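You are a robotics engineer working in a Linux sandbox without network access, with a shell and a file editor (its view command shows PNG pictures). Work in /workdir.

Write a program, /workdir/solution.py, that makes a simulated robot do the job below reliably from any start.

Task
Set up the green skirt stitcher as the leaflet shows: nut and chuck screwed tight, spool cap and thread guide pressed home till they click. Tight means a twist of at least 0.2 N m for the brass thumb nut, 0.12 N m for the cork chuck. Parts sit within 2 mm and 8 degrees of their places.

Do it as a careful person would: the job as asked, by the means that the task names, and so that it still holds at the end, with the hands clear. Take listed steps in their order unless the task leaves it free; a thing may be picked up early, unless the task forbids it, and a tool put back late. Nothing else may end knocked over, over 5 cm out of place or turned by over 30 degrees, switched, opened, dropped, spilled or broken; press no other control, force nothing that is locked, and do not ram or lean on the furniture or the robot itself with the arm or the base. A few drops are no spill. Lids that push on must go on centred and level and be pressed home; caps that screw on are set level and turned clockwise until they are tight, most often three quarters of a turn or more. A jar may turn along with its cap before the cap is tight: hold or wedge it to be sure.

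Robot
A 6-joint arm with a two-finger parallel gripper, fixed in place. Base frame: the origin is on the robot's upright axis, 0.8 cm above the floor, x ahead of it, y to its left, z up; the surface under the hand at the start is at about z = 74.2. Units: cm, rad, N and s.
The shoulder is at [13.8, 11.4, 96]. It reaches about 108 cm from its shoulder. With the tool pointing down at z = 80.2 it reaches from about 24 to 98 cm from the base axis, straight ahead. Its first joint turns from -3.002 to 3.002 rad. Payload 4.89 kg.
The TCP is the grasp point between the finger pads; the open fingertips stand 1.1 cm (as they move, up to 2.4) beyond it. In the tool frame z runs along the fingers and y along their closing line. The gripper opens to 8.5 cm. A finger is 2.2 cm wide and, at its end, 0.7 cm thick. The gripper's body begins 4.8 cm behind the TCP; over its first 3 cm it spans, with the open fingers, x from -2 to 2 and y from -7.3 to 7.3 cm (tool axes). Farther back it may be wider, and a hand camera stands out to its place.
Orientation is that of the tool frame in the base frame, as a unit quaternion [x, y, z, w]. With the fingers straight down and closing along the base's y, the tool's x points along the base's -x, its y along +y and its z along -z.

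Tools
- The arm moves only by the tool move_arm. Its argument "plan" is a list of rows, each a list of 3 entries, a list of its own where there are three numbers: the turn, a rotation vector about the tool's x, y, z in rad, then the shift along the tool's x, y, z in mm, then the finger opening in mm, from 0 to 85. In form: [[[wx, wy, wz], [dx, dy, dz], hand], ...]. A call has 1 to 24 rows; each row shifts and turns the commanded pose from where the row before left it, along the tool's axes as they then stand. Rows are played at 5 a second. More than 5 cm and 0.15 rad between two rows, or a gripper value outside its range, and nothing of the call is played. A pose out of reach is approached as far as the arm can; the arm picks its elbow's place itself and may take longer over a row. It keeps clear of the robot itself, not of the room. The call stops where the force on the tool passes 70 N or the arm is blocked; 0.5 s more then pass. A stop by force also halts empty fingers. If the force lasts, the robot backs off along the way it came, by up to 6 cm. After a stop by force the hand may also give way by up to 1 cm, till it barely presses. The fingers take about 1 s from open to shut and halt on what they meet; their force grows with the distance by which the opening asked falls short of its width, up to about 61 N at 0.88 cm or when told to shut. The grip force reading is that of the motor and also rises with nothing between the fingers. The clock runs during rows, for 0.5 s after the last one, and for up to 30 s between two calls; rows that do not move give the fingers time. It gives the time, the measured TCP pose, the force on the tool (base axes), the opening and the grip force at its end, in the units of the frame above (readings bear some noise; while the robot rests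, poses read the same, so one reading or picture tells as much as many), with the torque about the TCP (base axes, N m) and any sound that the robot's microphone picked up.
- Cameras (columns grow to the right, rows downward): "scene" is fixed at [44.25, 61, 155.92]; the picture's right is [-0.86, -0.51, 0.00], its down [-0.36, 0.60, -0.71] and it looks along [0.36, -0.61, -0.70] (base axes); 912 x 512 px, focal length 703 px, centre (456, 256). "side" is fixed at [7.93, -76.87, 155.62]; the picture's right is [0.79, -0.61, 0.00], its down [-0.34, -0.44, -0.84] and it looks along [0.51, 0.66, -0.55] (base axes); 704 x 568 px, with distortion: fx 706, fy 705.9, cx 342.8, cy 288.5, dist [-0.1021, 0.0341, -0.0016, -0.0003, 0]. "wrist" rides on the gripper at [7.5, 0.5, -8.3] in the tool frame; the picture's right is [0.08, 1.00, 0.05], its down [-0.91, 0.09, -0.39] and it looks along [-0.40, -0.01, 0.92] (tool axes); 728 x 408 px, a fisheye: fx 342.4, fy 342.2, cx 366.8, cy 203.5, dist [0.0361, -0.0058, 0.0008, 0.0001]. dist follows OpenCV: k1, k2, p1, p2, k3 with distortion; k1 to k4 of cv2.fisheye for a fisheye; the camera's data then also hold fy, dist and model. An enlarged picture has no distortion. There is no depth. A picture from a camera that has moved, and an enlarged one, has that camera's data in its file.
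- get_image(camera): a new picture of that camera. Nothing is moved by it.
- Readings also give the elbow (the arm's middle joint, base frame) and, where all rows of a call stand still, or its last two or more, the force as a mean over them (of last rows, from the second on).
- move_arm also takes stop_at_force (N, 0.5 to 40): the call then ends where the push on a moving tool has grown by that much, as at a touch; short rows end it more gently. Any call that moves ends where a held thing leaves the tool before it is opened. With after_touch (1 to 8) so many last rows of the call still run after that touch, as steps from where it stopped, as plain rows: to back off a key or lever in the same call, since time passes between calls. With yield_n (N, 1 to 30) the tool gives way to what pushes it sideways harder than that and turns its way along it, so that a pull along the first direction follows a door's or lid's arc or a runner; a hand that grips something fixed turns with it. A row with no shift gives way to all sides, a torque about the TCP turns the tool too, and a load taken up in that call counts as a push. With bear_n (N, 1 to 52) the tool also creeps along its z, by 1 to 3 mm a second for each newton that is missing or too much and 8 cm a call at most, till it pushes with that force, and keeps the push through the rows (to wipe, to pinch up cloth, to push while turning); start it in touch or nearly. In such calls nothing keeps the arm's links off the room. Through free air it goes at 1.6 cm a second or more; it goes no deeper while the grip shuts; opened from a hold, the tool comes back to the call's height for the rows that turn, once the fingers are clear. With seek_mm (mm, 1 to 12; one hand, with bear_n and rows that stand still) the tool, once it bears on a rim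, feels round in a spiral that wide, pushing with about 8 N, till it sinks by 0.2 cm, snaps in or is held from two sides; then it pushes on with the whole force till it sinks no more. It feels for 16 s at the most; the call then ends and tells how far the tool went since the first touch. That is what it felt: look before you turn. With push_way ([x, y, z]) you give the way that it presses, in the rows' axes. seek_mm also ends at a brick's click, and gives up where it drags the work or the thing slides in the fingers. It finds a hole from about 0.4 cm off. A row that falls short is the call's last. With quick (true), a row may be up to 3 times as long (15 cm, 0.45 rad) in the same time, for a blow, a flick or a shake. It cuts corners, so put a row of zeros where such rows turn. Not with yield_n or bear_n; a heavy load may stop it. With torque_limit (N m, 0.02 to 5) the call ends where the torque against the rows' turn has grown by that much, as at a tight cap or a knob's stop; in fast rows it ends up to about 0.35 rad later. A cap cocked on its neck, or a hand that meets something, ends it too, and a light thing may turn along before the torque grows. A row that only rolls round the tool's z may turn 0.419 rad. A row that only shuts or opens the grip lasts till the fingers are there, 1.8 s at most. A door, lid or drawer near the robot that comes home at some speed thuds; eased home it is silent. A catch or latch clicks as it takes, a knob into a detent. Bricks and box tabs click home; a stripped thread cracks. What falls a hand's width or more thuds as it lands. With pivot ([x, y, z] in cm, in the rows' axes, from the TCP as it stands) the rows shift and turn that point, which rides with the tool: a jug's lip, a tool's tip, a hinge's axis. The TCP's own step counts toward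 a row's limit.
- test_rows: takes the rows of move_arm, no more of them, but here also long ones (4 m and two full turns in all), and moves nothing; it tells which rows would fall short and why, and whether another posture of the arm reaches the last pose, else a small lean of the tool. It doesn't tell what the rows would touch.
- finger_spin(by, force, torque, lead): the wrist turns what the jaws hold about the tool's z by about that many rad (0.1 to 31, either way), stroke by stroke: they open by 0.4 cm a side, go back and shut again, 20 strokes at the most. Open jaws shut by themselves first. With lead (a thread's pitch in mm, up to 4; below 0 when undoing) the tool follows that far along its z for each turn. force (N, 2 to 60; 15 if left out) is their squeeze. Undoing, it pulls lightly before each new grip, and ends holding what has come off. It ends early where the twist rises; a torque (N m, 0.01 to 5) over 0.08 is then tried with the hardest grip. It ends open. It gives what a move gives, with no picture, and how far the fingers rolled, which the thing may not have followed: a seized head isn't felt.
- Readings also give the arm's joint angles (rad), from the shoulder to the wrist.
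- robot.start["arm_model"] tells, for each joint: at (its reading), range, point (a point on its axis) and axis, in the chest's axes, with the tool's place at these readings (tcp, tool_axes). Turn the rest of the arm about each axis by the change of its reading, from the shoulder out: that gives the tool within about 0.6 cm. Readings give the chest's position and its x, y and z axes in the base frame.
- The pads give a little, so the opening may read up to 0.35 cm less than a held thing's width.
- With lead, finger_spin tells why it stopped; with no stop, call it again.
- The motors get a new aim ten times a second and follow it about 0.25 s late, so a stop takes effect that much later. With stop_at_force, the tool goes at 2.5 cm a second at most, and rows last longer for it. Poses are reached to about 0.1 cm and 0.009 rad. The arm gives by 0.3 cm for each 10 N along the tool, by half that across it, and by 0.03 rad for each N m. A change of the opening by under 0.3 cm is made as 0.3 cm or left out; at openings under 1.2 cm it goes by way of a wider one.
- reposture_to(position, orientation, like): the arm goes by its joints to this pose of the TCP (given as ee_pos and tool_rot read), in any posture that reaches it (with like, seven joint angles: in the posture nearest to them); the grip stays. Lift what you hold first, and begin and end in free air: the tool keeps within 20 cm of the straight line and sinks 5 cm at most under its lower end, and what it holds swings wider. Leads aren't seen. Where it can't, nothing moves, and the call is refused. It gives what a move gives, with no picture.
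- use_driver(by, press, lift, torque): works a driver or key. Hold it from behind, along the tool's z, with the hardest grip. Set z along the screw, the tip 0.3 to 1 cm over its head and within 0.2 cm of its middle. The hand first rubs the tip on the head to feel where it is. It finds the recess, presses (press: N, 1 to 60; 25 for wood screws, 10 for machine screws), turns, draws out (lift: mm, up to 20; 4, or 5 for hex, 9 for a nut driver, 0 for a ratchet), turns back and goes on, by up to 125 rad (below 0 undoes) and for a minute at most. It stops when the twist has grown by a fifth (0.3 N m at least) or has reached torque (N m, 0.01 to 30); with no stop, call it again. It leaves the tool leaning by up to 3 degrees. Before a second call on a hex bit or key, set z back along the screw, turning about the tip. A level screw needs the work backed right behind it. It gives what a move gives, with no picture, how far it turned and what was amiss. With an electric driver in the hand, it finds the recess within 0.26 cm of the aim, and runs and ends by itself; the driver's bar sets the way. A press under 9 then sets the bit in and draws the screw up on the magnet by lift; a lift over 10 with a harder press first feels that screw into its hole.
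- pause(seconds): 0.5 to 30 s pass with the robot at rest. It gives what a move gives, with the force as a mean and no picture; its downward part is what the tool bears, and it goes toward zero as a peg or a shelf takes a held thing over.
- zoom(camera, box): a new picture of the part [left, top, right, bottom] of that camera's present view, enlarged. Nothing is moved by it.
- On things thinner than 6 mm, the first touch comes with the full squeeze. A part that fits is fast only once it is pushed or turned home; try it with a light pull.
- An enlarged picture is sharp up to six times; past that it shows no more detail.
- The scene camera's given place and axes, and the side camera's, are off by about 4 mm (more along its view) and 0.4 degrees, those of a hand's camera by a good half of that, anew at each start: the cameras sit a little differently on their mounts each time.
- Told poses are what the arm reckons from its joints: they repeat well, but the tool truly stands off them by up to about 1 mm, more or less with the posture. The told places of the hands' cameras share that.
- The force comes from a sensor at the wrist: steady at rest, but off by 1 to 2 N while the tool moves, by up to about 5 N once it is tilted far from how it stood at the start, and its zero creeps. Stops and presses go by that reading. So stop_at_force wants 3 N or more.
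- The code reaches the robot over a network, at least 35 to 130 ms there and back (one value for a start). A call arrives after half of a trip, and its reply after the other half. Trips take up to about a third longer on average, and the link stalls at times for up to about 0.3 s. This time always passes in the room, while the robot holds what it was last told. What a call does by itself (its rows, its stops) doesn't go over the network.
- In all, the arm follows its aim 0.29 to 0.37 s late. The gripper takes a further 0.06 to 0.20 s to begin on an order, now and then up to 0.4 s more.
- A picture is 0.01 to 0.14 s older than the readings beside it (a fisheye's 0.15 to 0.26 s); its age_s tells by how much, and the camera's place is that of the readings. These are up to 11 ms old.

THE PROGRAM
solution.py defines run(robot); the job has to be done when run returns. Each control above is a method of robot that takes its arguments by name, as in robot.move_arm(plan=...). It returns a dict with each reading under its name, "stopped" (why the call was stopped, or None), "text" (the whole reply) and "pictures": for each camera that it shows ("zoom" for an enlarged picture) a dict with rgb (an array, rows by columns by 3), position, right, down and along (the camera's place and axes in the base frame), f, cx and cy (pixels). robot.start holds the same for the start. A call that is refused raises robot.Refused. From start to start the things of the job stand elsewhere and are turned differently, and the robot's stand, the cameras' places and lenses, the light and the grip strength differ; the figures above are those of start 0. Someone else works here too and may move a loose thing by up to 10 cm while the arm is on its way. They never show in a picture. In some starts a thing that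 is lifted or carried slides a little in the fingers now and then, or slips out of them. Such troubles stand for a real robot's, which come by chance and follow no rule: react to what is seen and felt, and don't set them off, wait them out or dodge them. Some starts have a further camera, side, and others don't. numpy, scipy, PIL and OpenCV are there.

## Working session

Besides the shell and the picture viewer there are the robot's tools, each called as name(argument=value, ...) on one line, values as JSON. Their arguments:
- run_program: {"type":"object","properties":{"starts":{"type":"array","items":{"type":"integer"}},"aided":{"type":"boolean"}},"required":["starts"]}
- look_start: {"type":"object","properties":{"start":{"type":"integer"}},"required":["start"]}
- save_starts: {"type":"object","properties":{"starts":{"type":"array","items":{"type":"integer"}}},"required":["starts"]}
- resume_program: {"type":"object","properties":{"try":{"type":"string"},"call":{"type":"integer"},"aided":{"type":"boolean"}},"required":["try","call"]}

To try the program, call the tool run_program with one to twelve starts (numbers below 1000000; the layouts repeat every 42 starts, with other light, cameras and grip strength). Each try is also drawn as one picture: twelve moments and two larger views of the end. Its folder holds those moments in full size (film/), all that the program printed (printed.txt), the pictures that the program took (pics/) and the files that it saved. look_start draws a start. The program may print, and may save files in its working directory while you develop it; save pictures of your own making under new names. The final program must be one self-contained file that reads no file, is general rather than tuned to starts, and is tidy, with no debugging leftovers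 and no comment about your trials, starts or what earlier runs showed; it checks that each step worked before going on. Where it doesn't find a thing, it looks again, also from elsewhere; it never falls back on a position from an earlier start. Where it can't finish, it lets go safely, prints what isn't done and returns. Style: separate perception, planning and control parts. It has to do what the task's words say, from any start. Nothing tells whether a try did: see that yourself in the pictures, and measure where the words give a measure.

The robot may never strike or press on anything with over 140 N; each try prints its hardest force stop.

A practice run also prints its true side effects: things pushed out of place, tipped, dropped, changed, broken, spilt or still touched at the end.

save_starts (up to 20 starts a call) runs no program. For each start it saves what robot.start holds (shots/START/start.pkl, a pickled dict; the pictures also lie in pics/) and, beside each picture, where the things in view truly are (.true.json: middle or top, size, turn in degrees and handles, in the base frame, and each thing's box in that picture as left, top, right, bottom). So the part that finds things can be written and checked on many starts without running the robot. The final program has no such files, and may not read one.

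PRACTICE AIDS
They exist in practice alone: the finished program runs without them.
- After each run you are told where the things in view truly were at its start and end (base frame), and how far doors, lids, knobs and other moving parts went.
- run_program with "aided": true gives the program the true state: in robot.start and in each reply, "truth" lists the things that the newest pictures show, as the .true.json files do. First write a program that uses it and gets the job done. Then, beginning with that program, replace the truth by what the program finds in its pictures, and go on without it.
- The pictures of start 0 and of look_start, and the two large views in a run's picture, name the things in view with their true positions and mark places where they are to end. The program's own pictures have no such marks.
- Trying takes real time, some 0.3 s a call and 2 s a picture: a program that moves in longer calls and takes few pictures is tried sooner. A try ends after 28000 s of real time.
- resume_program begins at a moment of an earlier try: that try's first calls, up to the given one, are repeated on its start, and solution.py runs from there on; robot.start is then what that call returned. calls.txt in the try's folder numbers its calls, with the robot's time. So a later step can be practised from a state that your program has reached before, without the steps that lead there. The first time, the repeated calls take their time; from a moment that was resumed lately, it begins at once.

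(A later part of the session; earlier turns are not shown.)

```bash
cd /workdir && cat src/c_planning.py
```

```text
# ======================================================================================
# Planning
# ======================================================================================

WIDE_OPEN = 8.5


def tool_axes(heading, lean=0.0):
    """Fingers down with the camera behind `heading`, then pointed ahead by `lean`."""
    return turn(UP * heading) @ turn([0.0, -lean, 0.0]) @ np.diag([-1.0, 1.0, -1.0])


def tip_reach(opening):
    """How far the fingertips stand beyond the TCP; they swing on 5.7 cm links."""
    return 2.4 - 5.715 + np.sqrt(5.715 ** 2 - (opening / 2 - 0.6) ** 2)


class Kinematics:
    """The arm in its elbow-up posture, with link lengths taken from the robot's own model."""
    MOVING = [0, 1, 3, 4, 5, 6]
    STRAIGHTEST_ELBOW = 0.16

    def __init__(self, start):
        model = start["arm_model"]
        points, axes = np.array(model["point"])[self.MOVING], np.array(model["axis"])[self.MOVING]
        self.limits = np.array(model["range"])[self.MOVING] + [0.05, -0.05]
        self.limits[2, 0] = self.STRAIGHTEST_ELBOW
        self.root = points[0] + start["chest position"]
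        self.upper = np.linalg.norm(np.cross(points[2] - points[1], axes[1]))
        self.fore = np.linalg.norm(np.cross(points[3] - points[2], axes[1]))
        self.aside = (points[4] - points[0]) @ axes[1]
        self.wrist = (points[4] - points[5]) @ axes[4]
        self.hand = (model["tcp"] - points[4]) @ axes[5]

    def heading(self, point):
        """The first joint's angle with the wrist over this point."""
        out = point - self.root
        return bearing(out) - np.arcsin(min(self.aside / max(span(out), 1e-6), 1.0))

    def joints(self, pose):
        """The joint angles that reach a tool pose, or None."""
        wrist = pose.p - self.hand * pose.axis
        first = self.heading(wrist)
        ahead, aside = level(first), level(first + np.pi / 2)
        link = unit(np.cross(pose.axis, aside))
        out = wrist - self.wrist * link - self.root
        x, z = out @ ahead, out[2]
        cosine = (x * x + z * z - self.upper ** 2 - self.fore ** 2) / (2 * self.upper * self.fore)
        if abs(cosine) > 1:
            return None
        elbow = np.arccos(cosine)
        shoulder = np.arctan2(x, z) - np.arctan2(self.fore * np.sin(elbow), self.upper + self.fore * cosine)
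        pitch = np.arctan2(-link[2], link @ ahead)
        roll = np.arctan2(np.cross(pose.R[:, 0], link) @ pose.axis, -link @ pose.R[:, 0])
        angles = np.array([first, shoulder, elbow, shoulder + elbow - pitch, np.arccos(pose.axis @ aside), roll])
        return angles if np.all((angles >= self.limits[:, 0]) & (angles <= self.limits[:, 1])) else None

    def chain(self, angles):
        """The tool pose at these joint angles, and the arm's corners from the elbow outward."""
        first, shoulder, elbow, bend, swivel, roll = angles
        ahead, aside = level(first), level(first + np.pi / 2)
        pitch = shoulder + elbow - bend
        link = ahead * np.cos(pitch) - UP * np.sin(pitch)
        axis = aside * np.cos(swivel) + np.cross(aside, link) * np.sin(swivel)
        corners = self.root + np.cumsum([
            self.upper * (ahead * np.sin(shoulder) + UP * np.cos(shoulder)),
            self.fore * (ahead * np.sin(shoulder + elbow) + UP * np.cos(shoulder + elbow)),
            self.aside * aside, self.wrist * link], 0)
        x = -link * np.cos(roll) - np.cross(axis, link) * np.sin(roll)
        return Pose(corners[-1] + self.hand * axis, np.column_stack([x, np.cross(axis, x), axis])), corners

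    def sweep(self, start, goal):
        """Joint angles on the way from one set to another, a few cm of the tool's travel apart."""
        count = int(np.max(np.abs(goal - start) * [22, 22, 14, 8, 8, 4])) + 1
        return list(np.linspace(start, goal, count + 1)[1:])

    def path(self, start, goal):
        """Tool poses on the joints' direct way from these angles to a pose."""
        angles = self.joints(goal)
        if angles is None:
            raise Setback("a pose is out of reach")
        return [self.chain(each)[0] for each in self.sweep(start, angles)]

    def raised(self, pose, height):
        """The joint angles with the tool lifted to at least this height, and drawn in if need be."""
        lifted = pose.shifted(UP * max(height - pose.p[2], 0.0))
        inward = -level(bearing(pose.p - self.root))
        choices = (self.joints(lifted.shifted(inward * distance)) for distance in np.arange(0.0, 30.0, 0.5))
        return next((angles for angles in choices if angles is not None), None)


@dataclass(frozen=True, eq=False)
class Grip:
    """A part between the pads, with its pose in the tool frame."""
    part: Part
    width: float
    SLACK = 1.1

    @property
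    def opening(self):
        """The opening that frees the part."""
        return self.width + self.SLACK


@dataclass(frozen=True, eq=False)
class Placing:
    """Where the tool lets go of a part: on its post, or on the table for a new grip."""
    cost: float
    tool: Pose
    rise: float
    on_post: bool

    @property
    def hover(self):
        if self.tool is None:
            raise Setback("there is no place to put it")
        return self.tool.shifted(UP * self.rise)


@dataclass(frozen=True)
class Outlook:
    """A way to scan a place, from three viewpoints that lie `spread` round the line of sight.

    The pictures cover `radius` round the place; edges under `least_height` are too rough to be noted.
    """
    distance: float
    radius: float
    spread: float
    least_height: float = -np.inf


FROM_ACROSS = Outlook(72, 42, 1.8, World.TALL)
FROM_ABOVE = Outlook(45, 23, 3.6)
FROM_NEAR = Outlook(26, 10, 2.1)


class Planner:
    """Chooses poses that the arm reaches with room to spare. The robot is taken as a set of balls."""
    HALF_PAD = 1.1
    HOVER = 1.5
    HIGHEST_EYE = 54.0
    LEANS = (0.0, 0.2, -0.2, 0.4, -0.4, 0.6, -0.6, 0.78, -0.78, 0.95, -0.95)
    OFFSETS = (0.0, 0.35, -0.35, 0.7, -0.7)
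    ROUND = np.linspace(0, 2 * np.pi, 24, endpoint=False)
    REGRIP_COST, HOPELESS = 3.0, 30.0

    def __init__(self, kinematics, camera, world):
        self.kinematics, self.camera, self.stitcher = kinematics, camera, world.stitcher
        self.table, self.points = world.stitcher.table, world.obstacles()
        self.obstacles = cKDTree(self.points[self.points[:, 2] > self.table + 0.3])
        self.hands = {}

    def hand(self, opening):
        """Balls (x, y, z, radius) in the tool frame: those of the fingers, and those of the body."""
        if opening not in self.hands:
            y, tip = opening / 2, tip_reach(max(opening - 1.0, 0.0))
            finger = [(x, y + 0.35, tip - back, 0.38) for x in (-0.78, -0.26, 0.26, 0.78)
                      for back in (0.33, 0.85, 1.35, 1.85)]
            finger += [ball for x in (-0.55, 0.55) for ball in (
                (x, y + 0.65, tip - 2.6, 0.65), (x, y + 0.9, tip - 3.5, 0.9), (x, y + 1.8, tip - 4.8, 1.3),
                (2 * x, y / 2 + 1.6, -4.0, 0.9))]
            finger += [(0, y / 2 + 3.7, -5.0, 1.6), (0, 1.0, -6.8, 2.0)]
            body = [(0, 5.6, -7.0, 1.8), (0, -5.6, -7.0, 1.8), (-4.0, 0, -10.0, 2.5), (5.0, 0, -12.0, 2.0),
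                    (*(self.camera.p - 1.6 * self.camera.axis), 2.4), *((0, 0, z, 3.9) for z in range(-23, -10, 3))]
            self.hands[opening] = np.concatenate([finger, np.multiply(finger, [1, -1, 1, 1])]), np.array(body)
        return self.hands[opening]

    def crowding(self, angles, opening, load=None, margin=0.0):
        """A cost for the lack of room: 0 with enough of it, about 5 where something is touched."""
        pose, corners = self.kinematics.chain(angles)
        fingers, body = self.hand(opening)
        links, _ = join([segment(a, b, 4.0) for a, b in zip(corners, corners[1:])])
        groups = [(pose.outward(fingers[:, :3]), fingers[:, 3], 0.5), (pose.outward(body[:, :3]), body[:, 3], 1.5),
                  (links, 4.2, 2.0), (corners[1:], 5.5, 2.0)]
        if load is not None:
            groups.append((pose.outward(load), 0.0, 0.5))
        cost = 0.0
        for centres, radii, wanted in groups:
            distances = self.obstacles.query(centres, distance_upper_bound=np.max(radii) + wanted + margin)[0]
            over_table = np.where((radii > 0.4) | (margin > 0), centres[:, 2] - self.table, np.inf)
            lack = max(1 - np.min(np.minimum(distances, over_table) - radii) / (wanted + margin), 0.0)
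            cost += lack ** 2 + 20 * max(lack - 0.8, 0.0)
        return cost

    def strain(self, pose, opening, rise, margin=0.0):
        """The cost of coming down to a tool pose from `rise` above it."""
        angles = self.kinematics.joints(pose)
        above = None if angles is None else self.kinematics.joints(pose.shifted(UP * rise))
        if above is None:
            return np.inf
        stretch = max(0.55 - min(angles[2], above[2]), 0.0)
        wrist = 0.01 * angles[5] ** 2 + max(abs(angles[5]) - 2.6, 0.0) + 4 * max(abs(np.cos(angles[4])) - 0.75, 0.0)
        return 6 * stretch ** 2 + wrist + self.crowding(angles, opening, margin=margin)

    def cheapest(self, options, opening, rise, margin=0.0):
        """The best of some (cost, tool pose) options, with its strain added."""
        best = (np.inf, None)
        for cost, pose in sorted(options, key=first):
            if cost >= best[0]:
                break
            best = min(best, (cost + self.strain(pose, opening, rise, margin), pose), key=first)
        return best

    def route(self, start, goal, opening, grip=None):
        """Three legs of tool poses from joint angles to a pose: up, across just clear of everything, down."""
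        kinematics = self.kinematics
        here, load = kinematics.chain(start)[0], grip.part.skin[::8] if grip else None
        best = (np.inf, None)
        for height in (6, 8, 10, 12, 14, 16, 18, 21, 25, 30, 36):
            ends = [kinematics.raised(pose, self.table + height) for pose in (here, goal)]
            if any(angles is None for angles in ends):
                continue
            across = ends[:1] + kinematics.sweep(*ends)
            cost = max(self.crowding(angles, opening, load, 1.5) for angles in across)
            best = min(best, (cost + 0.001 * height, across), key=first)
            if cost < 0.02:
                break
        if best[1] is None:
            raise Setback("there is no way to the next pose")
        poses = [kinematics.chain(angles)[0] for angles in best[1]]
        rises, sinks = poses[0].p[2] > here.p[2] + 0.1, poses[-1].p[2] > goal.p[2] + 0.01
        return poses[:1] if rises else [], poses[1:], [goal] if sinks else []

    def vantage(self, target, outlook, side):
        """Three tool poses for a scan of the target; `side` turns the line of sight about the vertical."""
        ahead = self.kinematics.heading(target) + side
        options = []
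        for aside in np.linspace(-np.pi, np.pi, 12, endpoint=False):
            for slant in np.arange(0.25, 1.2, 0.1):
                axes = tool_axes(ahead + aside, slant - 0.3)
                eye = target - outlook.distance * tool_axes(ahead + aside, slant)[:, 2]
                if eye[2] < self.table + self.HIGHEST_EYE:
                    options.append((slant + 0.4 * abs(aside), Pose(eye - axes @ self.camera.p, axes)))
        best = (np.inf, None)
        for cost, pose in sorted(options, key=first):
            if cost >= best[0]:
                break
            poses = [pose.shifted(pose.R @ offset) for offset in circle(outlook.spread, 0.0, 3)[0]]
            best = min(best, (cost + max(self.strain(each, WIDE_OPEN, 0.0, 1.5) for each in poses), poses), key=first)
        if best[1] is None:
            raise Setback("a place can't be looked at")
        return best[1]

    def grasps(self, part, radius, height):
        """The (cost, tool pose, grip) of each way to take a part with the closing line level."""
        axis = part.pose.axis
        upright = span(axis) < 0.1
        start = (self.kinematics.heading(part.pose.p) if upright else bearing(axis)) + np.pi / 2
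        floor = max(part.lowest, self.table) + min(0.65 * part.shape.height - 0.46, 0.12)
        for closing in map(level, start + self.ROUND):
            along = closing @ axis
            if abs(along) < 0.52:
                cost, width, middle = 12 * along ** 2 + 80 * along ** 4, 2 * radius, part.foot + axis * height
                squared = part.pointed(unit(axis - along * closing))
                squared = squared.shifted(middle - squared.foot - squared.pose.axis * height)
                contacts, border = middle, 0.25
            elif abs(along) > 0.96:
                cost, width, middle = 0.5 + 25 * (1 - abs(along)), part.shape.height, part.pose.p
                squared = part.pointed(np.sign(along) * closing)
                contacts, border = np.array([part.foot, part.flipped().foot]), 0.6
            else:
                continue
            for lean, offset in product(self.LEANS, self.OFFSETS):
                heading = bearing(closing) - np.pi / 2
                axes = tool_axes(heading, lean)
                corner = self.HALF_PAD * (np.cos(lean) + abs(np.sin(lean)))
                pad = middle + level(heading) * offset + UP * max(floor + corner - middle[2], 0.0)
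                overhang = max(np.abs((contacts - pad) @ axes[:, ::2]).max() + border - self.HALF_PAD, 0.0)
                tool = Pose(pad + axes[:, 2] * (self.HALF_PAD - tip_reach(width)), axes)
                awkward = lean ** 2 + offset ** 2 + 3 * overhang + 40 * max(overhang - 0.25, 0.0)
                yield cost + awkward, tool, Grip(squared.moved(tool.inverse()), width)

    def grasp(self, part, step, tried):
        """The tool pose, opening and grip that take a part best, given its step and the poses tried in vain."""
        ways = [part, part.flipped()] if part.kind.reversible and part.tilt > 1.0 else [part]
        picks = [(cost + rank + 1.3 * narrower, tool, min(grip.opening - narrower, WIDE_OPEN), grip)
                 for way in ways for rank, place in enumerate(np.array(part.kind.grips) * self.stitcher.scale)
                 for cost, tool, grip in self.grasps(way, *place) if grip.width < WIDE_OPEN - 0.15
                 for narrower in (0.0, 0.7)]
        best, onward = (self.HOPELESS, None), {}
        for cost, tool, opening, grip in sorted(picks, key=first):
            if cost >= best[0]:
                break
            cost += sum(np.diag(tool.R.T @ old.R).prod() ** 4 for old in tried if span(tool.p - old.p) < 1.0)
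            cost += self.strain(tool, opening, self.clearing(part, tool))
            if cost < best[0] and not self.lands_on(part, tool, opening):
                hold = (grip.width, *np.round(grip.part.pose.axis, 1))
                if hold not in onward:
                    onward[hold] = self.placing(grip, step).cost
                best = min(best, (cost + onward[hold], tool, opening, grip), key=first)
        if best[1] is None:
            raise Setback("the fingers can't get at it")
        return best[1:]

    def lands_on(self, part, tool, opening):
        """Whether the fingers would come down on the part itself on their way to a grasp."""
        fingers = tool.outward(self.hand(opening)[0][:, :3])
        return part.shape.contains(part.pose.inward(fingers + UP * np.arange(0.0, 6.0, 0.5)[:, None, None])).any()

    @staticmethod
    def clearing(part, tool):
        """How far the tool has to rise from a grasp for the fingers to be over the part."""
        top = 2 * part.pose.p[2] - part.lowest
        return top + 3.6 - tool.p[2]

    def placing(self, grip, step):
        """Where a held part goes: on its post or, if it can't with this grip, down on the table."""
        direct = self.mounting(grip, step)
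        return direct if direct.cost < self.REGRIP_COST else min(direct, self.setting_down(grip), key=lambda p: p.cost)

    def spun(self, grip, middle, axis):
        """The (cost, tool pose) options, all round the vertical, that give a held part this middle and tilt."""
        for spin in self.ROUND:
            axes = turn(UP * spin) @ swing(axis, UP)
            lean = angle_between(axes[:, 2], -UP)
            if lean < 1.05:
                yield 1.5 * lean ** 2, Pose(middle - axes @ grip.part.pose.p, axes)

    def mounting(self, grip, step):
        home = self.stitcher.seated(step)
        top = self.stitcher.post_top(step.post)[2]
        depth = top - home.lowest
        options = [(cost + 0.4 * gap, tool) for gap in (0.2, 0.8, 1.4, 1.9) if gap < depth - 0.5
                   for cost, tool in self.spun(grip, home.pose.p + UP * gap, grip.part.pose.axis)]
        cost, tool = self.cheapest(options, grip.opening, depth + self.HOVER)
        rise = top + self.HOVER - grip.part.moved(tool).lowest if tool else 0.0
        return Placing(cost, tool, rise, True)

    def setting_down(self, grip):
        """A free spot for a held part: standing if the grip allows, else on its side."""
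        held, tip = grip.part, tip_reach(grip.width)
        ups = [(self.REGRIP_COST, held.pose.axis)]
        if span(held.pose.axis) > 0.3:
            ups.append((2 * self.REGRIP_COST, unit(held.pose.axis * held.pose.axis[2] - UP)))
        solid = np.concatenate([held.skin, [(x, 0.0, tip) for x in (-self.HALF_PAD, self.HALF_PAD)]])
        options = [(extra + spot_cost + cost, tool) for spot_cost, spot in self.free_spots for extra, up in ups
                   for cost, tool in self.spun(grip, spot - UP * np.min((solid - held.pose.p) @ up), up)]
        return Placing(*self.cheapest(options, grip.opening, 3.0), 3.0, False)

    @cached_property
    def free_spots(self):
        """The (cost, point) of a few bare places on the table that are easy to reach."""
        spots = np.array([self.stitcher.point([along, across, -PLATE_THICKNESS])
                          for along in range(-32, 33, 2) for across in range(-22, 15, 2)])
        room = cKDTree(self.points[:, :2]).query(spots[:, :2])[0]
        costs = 0.4 * np.maximum(10 - room, 0) + ((span(spots - self.kinematics.root) - 64) / 30) ** 2
        order = [i for i in np.argsort(costs) if room[i] > 7]
        return [(costs[order[i]], spots[order[i]]) for i in sorted(thinned(spots[order], 8.0))[:4]]

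    def over(self, tips, opening):
        """The upright tool pose with the most room that has its fingertips at this point."""
        options = [(0.0, Pose(tips + UP * tip_reach(opening), tool_axes(heading))) for heading in self.ROUND]
        _, tool = self.cheapest(options, opening, 3.0)
        if tool is None:
            raise Setback("a post is out of reach")
        return tool
```

```bash
cd /workdir && cat src/d_control.py src/e_job.py
```

```text
# ======================================================================================
# Control
# ======================================================================================

class Arm:
    """Moves the tool, keeps the latest readings and takes the hand camera's pictures."""
    MOST_ROWS = 24
    STILL = (np.zeros(3), np.zeros(3))
    SQUEEZE, HARDEST_SQUEEZE = 0.6, 1.0
    TOUCH = 6.0
    LIGHTEST_PRESS, HARDEST_PRESS = 10.0, 58.0

    def __init__(self, robot):
        self.robot = robot
        self.reading = robot.start
        self.opening = min(self.width, WIDE_OPEN)
        self.settled = True
        self.clicked = False
        self.mount = np.zeros(6)
        self.lens = robot.start["pictures"]["wrist"]
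        self.camera = self.pose.inverse() @ View(self.lens).told

    @property
    def pose(self):
        return Pose(np.array(self.reading["ee_pos"], float), Rotation.from_quat(self.reading["tool_rot"]).as_matrix())

    @property
    def joints(self):
        return np.array(self.reading["joint angles"])[Kinematics.MOVING]

    @property
    def width(self):
        return self.reading["gripper_width"]

    def call(self, control, **arguments):
        try:
            self.reading = getattr(self.robot, control)(**arguments)
        except self.robot.Refused as refusal:
            raise Setback(f"the robot refused a call: {refusal}") from refusal
        self.settled = control == "pause"
        self.clicked |= any(sound in str(self.reading.get("heard")) for sound in ("snap", "click"))
        return self.reading

    def play(self, rows, **options):
        """Plays (turn, shift) rows; tells whether all of them ran."""
        plan = [[list(map(float, spin)), [10 * float(d) for d in shift], 10 * float(self.opening)]
                for spin, shift in rows]
        return not any(self.call("move_arm", plan=plan[i:i + self.MOST_ROWS], **options)["stopped"]
                       for i in range(0, len(plan), self.MOST_ROWS))

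    def rows_through(self, poses, step):
        """Rows that go through the poses in straight lines, at most `step` cm each."""
        rows, here = [], self.pose
        for pose in poses:
            change = here.inverse() @ pose
            spin = turn_vector(change.R)
            count = int(max(np.linalg.norm(change.p) / step, np.linalg.norm(spin) / 0.145)) + 1
            rows += [(spin / count, change.p @ turn(spin * i / count) / count) for i in range(count)]
            here = pose
        return rows

    def follow(self, poses, step=4.0):
        if not self.play(self.rows_through(poses, step)):
            raise Setback(f"a move ended early ({self.reading['stopped']})")

    def slide(self, shift, step=2.0):
        """Shifts the tool without turning it."""
        self.follow([self.pose.shifted(shift)], step)

    def creep(self, shift):
        """Shifts the tool slowly; tells whether it got there without a touch."""
        return self.play(self.rows_through([self.pose.shifted(shift)], 0.22), stop_at_force=self.TOUCH)

    def lower(self, distance):
        """Creeps down until something stays in the way; gives the distance that is left."""
        goal = self.pose.p[2] - distance
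        while not self.creep(-UP * distance):
            before, distance = distance, self.pose.p[2] - goal
            if distance < 0.05 or before - distance < 0.08:
                return distance
        return 0.0

    def seek(self):
        """Feels round for the hole or the post under the held part, and sinks in if it finds it."""
        self.play([self.STILL] * 4, bear_n=8, seek_mm=4, push_way=[float(x) for x in -self.pose.R[2]])

    def set_opening(self, opening):
        self.opening = float(np.clip(opening, 0.0, WIDE_OPEN))
        self.play([self.STILL] * 2)

    def close_on(self, width, squeeze=SQUEEZE):
        self.set_opening(width - squeeze)
        if not self.holds(width):
            raise Setback("the fingers did not close on the part")

    def holds(self, width):
        return self.opening < width and self.opening + 0.13 < self.width < width + 0.45

    def press(self):
        """Pushes straight down, harder and harder, until a click has been heard; then eases off."""
        unloaded, pushed = np.array(self.reading["wrist_force"]), np.zeros(3)
        while pushed[2] > -5.0:
            force = self.reading["wrist_force"] - unloaded
            if force[2] > (self.LIGHTEST_PRESS if self.clicked else self.HARDEST_PRESS):
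                break
            step = np.r_[0.02 * force[:2], -0.22]
            self.slide(step)
            pushed += step
        self.slide(-pushed)

    def spin(self, torque):
        """Runs a nut down its thread by a few turns; tells whether it came to a stop."""
        stopped = self.call("finger_spin", by=25, lead=1.0, torque=torque)["stopped"]
        self.opening = self.width
        return bool(stopped)

    def twist(self, width, torque):
        """Grips hard and turns clockwise in small steps up to this torque; gives the most that was felt."""
        unloaded, felt = self.reading["wrist_torque"][2], [0.0]
        self.close_on(width, self.HARDEST_SQUEEZE)
        while max(felt) < torque and len(felt) <= 30:
            self.play([(UP * 0.025, np.zeros(3))])
            felt.append(self.reading["wrist_torque"][2] - unloaded)
        return max(felt)

    def look(self, points):
        """An enlarged hand-camera picture that holds these points, taken at rest."""
        if not self.settled:
            self.call("pause", seconds=0.7)
        lens, local = self.lens, nudged(self.pose @ self.camera, self.mount).inward(points)
        matrix = np.array([[lens["f"], 0, lens["cx"]], [0, lens.get("fy", lens["f"]), lens["cy"]], [0, 0, 1]])
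        flat = local[:, :2] / np.maximum(local[:, 2:], 1.0)
        middle, half = (flat.max(0) + flat.min(0)) / 2, max(np.ptp(flat, axis=0).max() / 2, 0.18)
        corners = np.c_[middle + half * np.array([[-1, -1], [1, -1], [-1, 1], [1, 1]]), np.ones(4)][None]
        model = cv2.fisheye if lens.get("model") == "fisheye" else cv2
        distortion = np.array(lens.get("dist", np.zeros(4)), float)
        pixels = model.projectPoints(corners, np.zeros(3), np.zeros(3), matrix, distortion)[0].reshape(4, 2)
        size = np.array(lens["rgb"].shape[1::-1])
        low, high = np.sort(pixels, 0)[1:3]
        low = np.clip(low, 0, size - 40)
        box = np.r_[low, np.clip(high, low + 40, size)]
        return View(self.robot.zoom(camera="wrist", box=[int(b) for b in box])["pictures"]["zoom"], self.mount)

    def look_at(self, point, radius):
        across = (self.pose @ self.camera).R[:, :2].T * radius
        return self.look(np.r_[point + across, point - across])


# ======================================================================================
# The job
# ======================================================================================

class Calibration:
    """Finds the stitcher and measures it, and with it the hand camera's mount."""
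    ROUGH_TABLE = 74.2

    def __init__(self, arm, kinematics):
        self.arm, self.kinematics = arm, kinematics

    def hold_over(self, point, spin=0.0):
        pose = Pose(point, tool_axes(self.kinematics.heading(point) + spin))
        self.arm.follow(self.kinematics.path(self.arm.joints, pose))

    def sightings(self, height):
        """Rough poses of the plate: from the pictures at the start, then from a look round."""
        pictures = self.arm.robot.start["pictures"]
        for name in sorted(set(pictures) - {"wrist"}):
            yield find_plate(View(pictures[name]), height)
        for side in (0.0, 0.6, -0.6):
            target = self.kinematics.root * [1, 1, 0] + 62 * level(side) + UP * height
            self.hold_over(target + UP * 38)
            yield find_plate(self.arm.look_at(target, 32), height)

    def overview(self, plate):
        """The stitcher as three views of its label give it, and these views; None if it isn't there."""
        rim = [np.r_[(PLATE_HALF + 2) * (along, across), 0] for along in (-1, 1) for across in (-1, 1)]
        views, labels = [], []
        for spin in (0.0, 1.6, -1.6, -0.8, 0.8, 2.4):
            self.hold_over(plate.p + UP * 22, spin)
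            view = self.arm.look(plate.outward(rim))
            plate = plate if views else find_plate(view, plate.p[2]) or plate
            found = find_label(view, plate)
            if found is not None:
                views.append(view)
                labels.append(found[1])
            if len(views) == 3:
                stitcher, matches = Stitcher.from_labels(views, labels, found[0]).refined(views, (8, 5, 3, 2))
                if matches.min() > 0.35:
                    return stitcher, views
                del views[matches.argmin()], labels[matches.argmin()]
        return None

    def touch_plate(self, stitcher):
        """The plate's height as the fingertips feel it."""
        arm = self.arm
        arm.opening = 2.0
        spin = stitcher.values[3] + np.pi / 2 - self.kinematics.heading(stitcher.pose.p)
        self.hold_over(stitcher.point(BARE_PLATE) + UP * 13, np.arctan(np.tan(spin)))
        arm.slide(-UP * 8.0)
        left = arm.lower(6.0)
        height = arm.pose.p[2] - tip_reach(arm.width)
        arm.slide(UP * 11)
        arm.opening = WIDE_OPEN
        if left < 0.1:
            raise Stuck("the stitcher's plate is not where it seemed to be")
        return height

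    def measure(self):
        """The stitcher, and the colour of white in the hand camera."""
        plates = filter(None, self.sightings(self.ROUGH_TABLE + PLATE_THICKNESS))
        stitcher, views = next(filter(None, map(self.overview, plates)), (None, None))
        if stitcher is None:
            raise Stuck("the stitcher was not found")
        white, height = stitcher.white(views), self.touch_plate(stitcher)
        stitcher, _ = stitcher.refined(views, (3, 2), height)
        self.arm.mount = stitcher.mount
        for post, spin in (("pin", 0), ("stud", 2), ("stud", 0), ("stud", -2), ("socket", 0), ("spindle", 0)):
            self.hold_over(stitcher.on_post(post, 12), spin)
            views.append(self.arm.look_at((stitcher.on_post(post, 0) + stitcher.post_top(post)) / 2, 6))
        stitcher, _ = stitcher.refined(views, (10, 6, 3, 2), height)
        self.arm.mount = stitcher.mount
        return stitcher, white


class Job:
    """Takes the leaflet's steps in their order, checking each and trying again after a setback."""
    AREAS = ((-34, -15), (-34, 13), (-11, 13), (-11, -15), (11, -15), (11, 13), (34, 13), (34, -15))
    OUTSKIRTS = ((-60, 32), (-20, 42), (20, 42), (60, 32))
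    SIDES = (0.0, 1.2, -1.2)
    TOLERANCE = 0.2

    def __init__(self, robot):
        self.arm, self.kinematics = Arm(robot), Kinematics(robot.start)
        self.world = self.stitcher = self.white = self.grip = None
        self.tried, self.done = [], []

    def run(self):
        self.stitcher, self.white = Calibration(self.arm, self.kinematics).measure()
        self.world = World(self.stitcher)
        for place in self.places(self.OUTSKIRTS):
            self.survey(place, FROM_ACROSS, ())
        for place in self.places(self.AREAS):
            self.survey(place, FROM_ABOVE, KINDS)
        for step in STEPS:
            self.take(step)

    def take(self, step):
        self.arm.clicked, self.tried = False, []
        self.insist(self.put_on_post, step, 12)
        self.world.mounted.append(self.stitcher.seated(step))
        if step.clicks:
            self.insist(self.press_home, step, 3)
        if step.twist:
            self.insist(self.screw_tight, step, 3)
        self.done.append(step)

    def insist(self, action, step, attempts):
        """Repeats an action until it tells that it is done."""
        for _ in range(attempts):
            try:
                if action(step):
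                    return
            except Setback as setback:
                print(f"{step.kind.name}: {setback}")
                self.free_hand()
        raise Stuck(f"the {step.kind.name} could not be brought home")

    # ------------------------------------------------------------------------------ moving

    @property
    def held(self):
        return self.grip.part.moved(self.arm.pose)

    def planner(self):
        return Planner(self.kinematics, self.arm.camera, self.world)

    def go(self, goal, opening=None):
        """Goes to a tool pose over whatever is in the way, and gives the fingers this opening on the way."""
        opening = self.arm.opening if opening is None else opening
        up, across, down = self.planner().route(self.arm.joints, goal, opening, self.grip)
        self.arm.follow(up)
        self.arm.opening = opening
        self.arm.follow(across, 2.0 if self.grip else 4.0)
        self.arm.follow(down, 2.5)

    def reach_down(self, tool):
        if self.arm.lower(self.arm.pose.p[2] - tool.p[2]) > 0.3:
            raise Setback("the fingers were blocked on their way down")

    def let_go(self):
        self.arm.set_opening(self.arm.width + Grip.SLACK)
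        if self.grip:
            self.world.expect(self.held)
        self.grip = None
        with suppress(Setback):
            self.arm.slide(UP * 3.0)

    def free_hand(self):
        """Puts down whatever the fingers hold and gets them clear."""
        if self.grip and self.arm.holds(self.grip.width):
            with suppress(Setback):
                self.go(self.planner().setting_down(self.grip).hover)
        if self.grip and self.arm.holds(self.grip.width):
            self.arm.lower(self.held.lowest - self.stitcher.table + 0.3)
        self.let_go()

    def withdraw(self):
        self.free_hand()
        if self.world:
            self.go(self.planner().over(self.stitcher.pose.p + UP * 22, WIDE_OPEN), WIDE_OPEN)

    # ----------------------------------------------------------------------------- looking

    def places(self, offsets):
        return [self.stitcher.pose.outward([*offset, 0.0]) for offset in offsets]

    def scan(self, place, outlook, side):
        """Takes three pictures of a place and notes the edges there."""
        target = np.r_[place[:2], self.stitcher.table + 1.0]
        poses = self.planner().vantage(target, outlook, side)
        self.go(poses[0], WIDE_OPEN)
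        views = [self.arm.look_at(target, outlook.radius)]
        for pose in poses[1:]:
            self.arm.follow([pose])
            views.append(self.arm.look_at(target, outlook.radius))
        scan = Scan(views, self.stitcher, self.white, lenient=side != self.SIDES[0])
        self.world.note_edges(scan.points[scan.points[:, 2] > self.stitcher.table + outlook.least_height])
        return scan

    def survey(self, place, outlook, kinds):
        """Notes what stands round a place, and the parts of these kinds that lie there as usual."""
        with suppress(Setback):
            scan = self.scan(place, outlook, self.SIDES[0])
            for kind in kinds:
                for part in scan.find(kind, kind.tilts):
                    self.world.note_part(part)

    def guesses(self, kind, noted):
        """Where a part may be and from which side to look: as noted, round that place, then farther off."""
        last = (noted or self.stitcher).pose.p
        looks = [(span(place - last) + 20 * rank, place, side)
                 for place in [last, *self.places(self.AREAS)] for rank, side in enumerate(self.SIDES)]
        if noted:
            yield noted, self.SIDES[0]
        offered = []
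        for _, place, side in sorted(looks, key=first):
            with suppress(Setback):
                found = self.scan(place, FROM_ABOVE, side).find(kind, Scan.ANY_TILT)
                for guess in sorted(found, key=match_of, reverse=True):
                    if not any(side == earlier and span(guess.pose.p - spot) < 2.0 for earlier, spot in offered):
                        offered.append((side, guess.pose.p))
                        yield guess, side
            if noted and place is last and side != self.SIDES[0]:
                yield noted, side

    def locate(self, step):
        """The step's part, freshly seen from close by, and the views of it."""
        noted = self.world.best(step.kind)
        part, views = None, []
        if noted and span(noted.pose.p - self.stitcher.post_top(step.post)) < 1.5:
            part, views = self.look_at_post(step, step.stands_off + self.TOLERANCE)
        self.world.forget(noted)
        return (part, views) if part else self.search(step.kind, noted)

    def search(self, kind, noted):
        """Takes a close look at each guess until one bears out."""
        for guess, side in self.guesses(kind, noted):
            with suppress(Setback):
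                scan = self.scan(guess.pose.p, FROM_NEAR, side)
                part = scan.find_again(guess)
                if part is not None and not self.is_doubtful(part, scan.views, side):
                    return part, scan.views
        raise Stuck(f"no {kind.name} was found that could be taken")

    def is_doubtful(self, part, views, side):
        """Whether grasps in the part's place came to nothing or, with sides left to try, another kind is there."""
        grasps = sum(span(tool.p - part.pose.p) < part.shape.extent + 1.0 for tool in self.tried)
        return grasps >= 7 or (side != self.SIDES[-1] and self.world.is_another_kind(part, views))

    def look_at_post(self, step, tolerance):
        """The step's part as it shows at its post, or None, and the views; a second one settles any doubt."""
        home = self.stitcher.seated(step)
        views = [self.arm.look_at(home.pose.p, home.shape.extent + 3)]
        part = found_on_post(self.stitcher, step, views, (0.0, 0.07))
        if not self.stitcher.has_on(part, step, tolerance):
            self.go(self.planner().vantage(home.pose.p, replace(FROM_NEAR, distance=20), 1.6)[0], WIDE_OPEN)
            views.append(self.arm.look_at(home.pose.p, home.shape.extent + 3))
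            part = found_on_post(self.stitcher, step, views, (0.0, 0.07, 0.3, 0.6))
        return part, views

    def look_at_held(self):
        """Sees how the part sits in the fingers by now, and which way round."""
        arm = self.arm
        view = arm.look_at(self.held.pose.p, self.held.shape.extent + 3)
        held = seen_in_hand(self.held, arm.pose, view)
        if not held.kind.reversible:
            flipped = seen_in_hand(self.held.flipped(), arm.pose, view)
            held = flipped if flipped.match > held.match + 0.08 else held
        if held.match < 0.2:
            raise Setback("it does not show between the fingers")
        self.grip = replace(self.grip, part=held.moved(arm.pose.inverse()))

    # ---------------------------------------------------------------------------- handling

    def put_on_post(self, step):
        """Tells if the part is on its post, as far down as it goes by itself; if not, takes it there."""
        part, views = self.locate(step)
        if self.stitcher.has_on(part, step, step.stands_off + self.TOLERANCE):
            return True
        self.pick(part, views, step)
        for _ in range(4):
            placing = self.planner().placing(self.grip, step)
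            if not placing.on_post:
                self.free_hand()
                return False
            if self.thread(placing, step):
                self.let_go()
                return False
        raise Setback("it did not go onto its post")

    def pick(self, part, views, step):
        arm = self.arm
        part = self.world.expect(part)
        tool, opening, grip = self.planner().grasp(part, step, self.tried)
        self.tried.append(tool)
        self.go(tool.shifted(UP * Planner.clearing(part, tool)), opening)
        seen = seen_again(part, views, arm.look_at(part.pose.p, part.shape.extent + 3))
        if seen is None:
            raise Setback("it is no longer in its place")
        tool = tool.shifted(seen.pose.p - part.pose.p)
        arm.creep((tool.p - arm.pose.p) * [1, 1, 0] - UP * 0.6)
        self.reach_down(tool)
        arm.close_on(grip.width)
        self.world.forget(part)
        self.grip = replace(grip, part=grip.part.moved(arm.pose.inverse() @ tool))

    def thread(self, placing, step):
        """Lines the held part up with its post and lowers it; tells if it went on."""
        arm, top, goal = self.arm, self.stitcher.post_top(step.post), self.grip.part.moved(placing.tool)
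        self.go(placing.hover)
        self.look_at_held()
        if self.held.tilt > 0.07 or self.held.lowest < top[2] + 0.45:
            return False
        arm.clicked = False
        arm.creep(top + UP * 0.3 - self.held.foot)
        arm.lower(self.held.lowest - goal.lowest)
        engaged = top[2] - 0.25
        if arm.holds(self.grip.width) and self.held.foot[2] > engaged:
            arm.seek()
            self.look_at_held()
        if not arm.holds(self.grip.width):
            raise Setback("it slipped from the fingers")
        return self.held.foot[2] < engaged and span(self.held.foot - top) < 0.3

    def press_home(self, step):
        """Presses on the part with closed fingertips; tells if it has clicked and sits in its place."""
        home = self.stitcher.seated(step)
        self.go(self.planner().over(home.foot + UP * (home.shape.height + 2.0), 0.0), 0.0)
        self.arm.lower(2.3)
        self.arm.press()
        self.arm.slide(UP * 3.0)
        return self.arm.clicked and self.is_home(step)

    def screw_tight(self, step):
        """Spins the part down and twists it; tells if it has taken the twist and sits in its place."""
        arm, home = self.arm, self.stitcher.seated(step)
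        radius, height = np.array(step.kind.grips[0]) * self.stitcher.scale
        tool = self.planner().over(home.foot + UP * (height + 0.4 - Planner.HALF_PAD), 2 * radius)
        self.go(tool.shifted(UP * 3.0), 2 * radius + Grip.SLACK)
        self.reach_down(tool)
        for _ in range(4):
            stopped = arm.spin(step.twist + 0.06)
            arm.follow(self.kinematics.path(arm.joints, tool))
            if stopped:
                break
        felt = arm.twist(2 * radius, step.twist + 0.15)
        self.let_go()
        return felt > step.twist + 0.04 and self.is_home(step)

    def is_home(self, step):
        part, _ = self.look_at_post(step, self.TOLERANCE)
        return self.stitcher.has_on(part, step, self.TOLERANCE)


def run(robot):
    job = Job(robot)
    try:
        job.run()
    except (Setback, Stuck) as reason:
        print(f"Stopped: {reason}.")
    with suppress(Setback):
        job.withdraw()
    left = [step.kind.name for step in STEPS if step not in job.done]
    print(f"Not done: {', '.join(left)}." if left else "The stitcher is set up.")
```

```bash
cd /workdir && cp solution.py dev/solution_pre028.py && cat dev/t19.py && cat dev/sub.py && cat dev/trace.py && cat dev/drops.py
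```

```text
from env import *
import time
def case(s,k,kind,p,ax=UP):
    R=Run(22,s); W=R.world(k); part=R.part(kind,p,ax); b=W.best(kind)
    if b: W.forget(b)
    part=W.expect(part); P=Planner(R.kin,R.cam,W); out=[]
    for place in np.array(kind.grips)*R.st.scale:
      for c,tool,grip in P.grasps(part,*place):
        a=R.kin.joints(tool)
        if a is None: continue
        f,b=P.hand(grip.opening)
        df=P.obstacles.query(tool.outward(f[:,:3]))[0]-f[:,3]; db=P.obstacles.query(tool.outward(b[:,:3]))[0]-b[:,3]
        out.append((c+P.strain(tool,grip.opening,3),c,df.min(),f[df.argmin()],db.min(),grip.part.pose.p,angle_between(tool.axis,-UP),bearing(tool.R[:,1])))
    np.set_printoptions(precision=2)



    t=time.time(); tool,op,grip=P.grasp(part,STEPS[k],[]); print("chosen",op,tool.axis,grip.part.pose.p,grip.width,bearing(tool.R[:,1]),'%.1fs'%(time.time()-t))
case(48,4,DISC,[60.85,34.01,75.69])
case(61,6,DISC,[76.61,14.57,74.55])
case(61,3,WHEEL,[82.09,10.5,76.33],[.3,-.58,-.75])
case(61,3,WHEEL,[82.66,9.44,75.76],[0,0.001,-1])
def sub(p,pairs):
    s=open('/workdir/'+p).read()
    for a,b in pairs:
        assert s.count(a)==1,(p,a,s.count(a))
        s=s.replace(a,b)
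    open('/workdir/'+p,'w').write(s)


import builtins as _b, time as _t, pickle as _pk, traceback as _tb
_LOG=open('log.txt','w'); _T0=_t.time(); _S=dict(pics=0,truth=[],depth=0)
np.set_printoptions(suppress=True,linewidth=200,precision=2)
def _log(*a): _b.print('%4.0f'%(_t.time()-_T0),' '*_S['depth'],*a,file=_LOG,flush=True)
def print(*a): _log('PRINT',*a); _b.print(*[str(x)[:110] for x in a])
def _d(x):
    if isinstance(x,Part):
        s='<%s %s ax%s m%.2f'%(x.kind.name.split()[-1],x.pose.p,x.pose.axis,x.match)
        T=[t for t in _S['truth'] if t['name']==x.kind.name]
        if T and x.pose.p[2]>30:
            t=min(T,key=lambda t:np.linalg.norm(x.pose.p-t['centre'])); s+=' ERR%s tilt %.0f/%.0f'%(x.pose.p-t['centre'],np.degrees(x.tilt),t['tilt'])
        return s+'>'
    if isinstance(x,Pose): return 'Pose(%s z%s x%s)'%(x.p,x.axis,x.R[:,0])
    if isinstance(x,Grip): return 'Grip(%s w%.2f)'%(_d(x.part),x.width)
    if isinstance(x,Placing): return 'Placing(c%.2f %s rise%.1f %s)'%(x.cost,_d(x.tool),x.rise,x.on_post)
    if isinstance(x,Step): return x.kind.name
    if isinstance(x,Kind): return x.name
    if isinstance(x,(tuple,list)): return '('+', '.join(_d(y) for y in x[:5])+')'
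    if isinstance(x,(float,np.floating)): return '%.2f'%x
    if isinstance(x,(np.ndarray,int,bool,np.bool_,str,type(None))): return str(x)
    return type(x).__name__
def _wrap(owner,name,enter=True,args=True):
    f=owner[name] if isinstance(owner,dict) else getattr(owner,name)
    def g(*a,**k):
        A=' '.join(_d(x) for x in a[0 if isinstance(owner,dict) else 1:]) if args else ''
        if enter: _log('>',name,A)
        _S['depth']+=1
        try: r=f(*a,**k)
        finally: _S['depth']-=1
        if not enter: _log('=',name,A,'->',_d(r))
        elif r is not None: _log('<',name,_d(r))
        return r
    if isinstance(owner,dict): owner[name]=g
    else: setattr(owner,name,g)
for _n in 'take thread press_home screw_tight survey locate free_hand withdraw'.split():
    if hasattr(Job,_n): _wrap(Job,_n)
for _n in 'lower seek press spin twist close_on'.split(): _wrap(Arm,_n)
_sih=seen_in_hand; _H=[]
def seen_in_hand(held,tool,view):
    _H.append(dict(pic=_S['pics']-1,kind=held.kind.name,p=held.pose.p,R=held.pose.R,truth=[t for t in _S['truth'] if t['name']==held.kind.name])); _pk.dump(_H,open('hand.pkl','wb'))
    r=_sih(held,tool,view)
    _log('= seen_in_hand' if held.tilt<1.6 else '= flip_in_hand',' ->',_d(r)); return r
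for _n in 'seen_again found_on_post'.split(): _wrap(globals(),_n,False,False)
_wrap(World,'note_part',False); _wrap(Planner,'grasp',False,False); _wrap(Stitcher,'refined',False,False)
_call,_look,_run,_take=Arm.call,Arm.look,run,Job.take
def _c(self,control,**k):
    r=_call(self,control,**k)
    if control!='pause': _log('.',control[:4],len(k.get('plan',[])),{a:b for a,b in k.items() if a not in('plan','push_way')} or '','t',r['time'],r['ee_pos'],'F',r['wrist_force'],'Tz',r['wrist_torque'][2],'w',r['gripper_width'],r['gripper_force'],'j6',r['joint angles'][-1],r.get('heard',''),r.get('fingers rolled',''),(r['stopped'] or '')[:(60 if 'as much as' in (r['stopped'] or '') else 200)])
    return r
def _l(self,points):
    if not hasattr(self,'_z'):
        z=self._z=self.robot.zoom
        def zoom(**k):
            r=z(**k); _S['truth']=r.get('truth',[]); return r
        self.robot.zoom=zoom
    v=_look(self,points); _log('. pic',_S['pics']); _S['pics']+=1; return v
def _tk(self,step):
    W=self.world
    _pk.dump(dict(values=self.stitcher.values,white=self.white,clutter=W.clutter,loose=[(p.kind.name,p.pose.p,p.pose.R,p.match) for p in W.loose],start={k:v for k,v in self.arm.robot.start.items() if k!='pictures'},camera=(self.arm.camera.p,self.arm.camera.R)),open('world%02d.pkl'%STEPS.index(step),'wb'))
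    return _take(self,step)
Arm.call,Arm.look,Job.take=_c,_l,_tk
def run(robot):
    try: _run(robot)
    except Exception: _log(_tb.format_exc()); raise

_rng=np.random.default_rng(int(_t.time()*1000)%100000); _go=Job.go; _dropped=set(); _SKIP=set()
def _g(self,goal,opening=None):
    k=len(self.done)
    if not self.grip or k in _dropped or k in _SKIP: return _go(self,goal,opening)
    _dropped.add(k); arm=self.arm
    up,across,down=self.planner().route(arm.joints,goal,arm.opening,self.grip)
    arm.follow(up); rows=arm.rows_through(across,2.0); n=int(_rng.integers(1,len(rows)+1)); rows=rows[:n]
    arm.play(rows[:-3]); o=arm.opening; arm.opening=min(o+2.0,8.5); arm.play(rows[-3:]); arm.opening=o; arm.play([arm.STILL]*3)
    raise Setback('TEST DROP')
Job.go=_g
_st=Job.screw_tight
Job.screw_tight=lambda self,step: True
_tk2=Job.take
def _tk3(self,step):
    if any(s.post==step.post for s in _FAILED): self.done.append(step); return
    try: _tk2(self,step)
    except Stuck as e: print('STUCK',e); _FAILED.append(step); self.done.append(step); self.free_hand()
_FAILED=[]; Job.take=_tk3
_p0=print
def print(*a):
    if 'TEST DROP' in a[0]: _log('PRINT DROP')
    else: _p0(*a)
_sc=Job.scan; _TS=[None]
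def _scan(self,*a):
    if _TS[0] and _t.time()-_TS[0]>480: raise Stuck('TIME CAP')
    return _sc(self,*a)
Job.scan=_scan
_tk4=Job.take
def _tk5(self,step): _TS[0]=_t.time(); _tk4(self,step)
Job.take=_tk5
```

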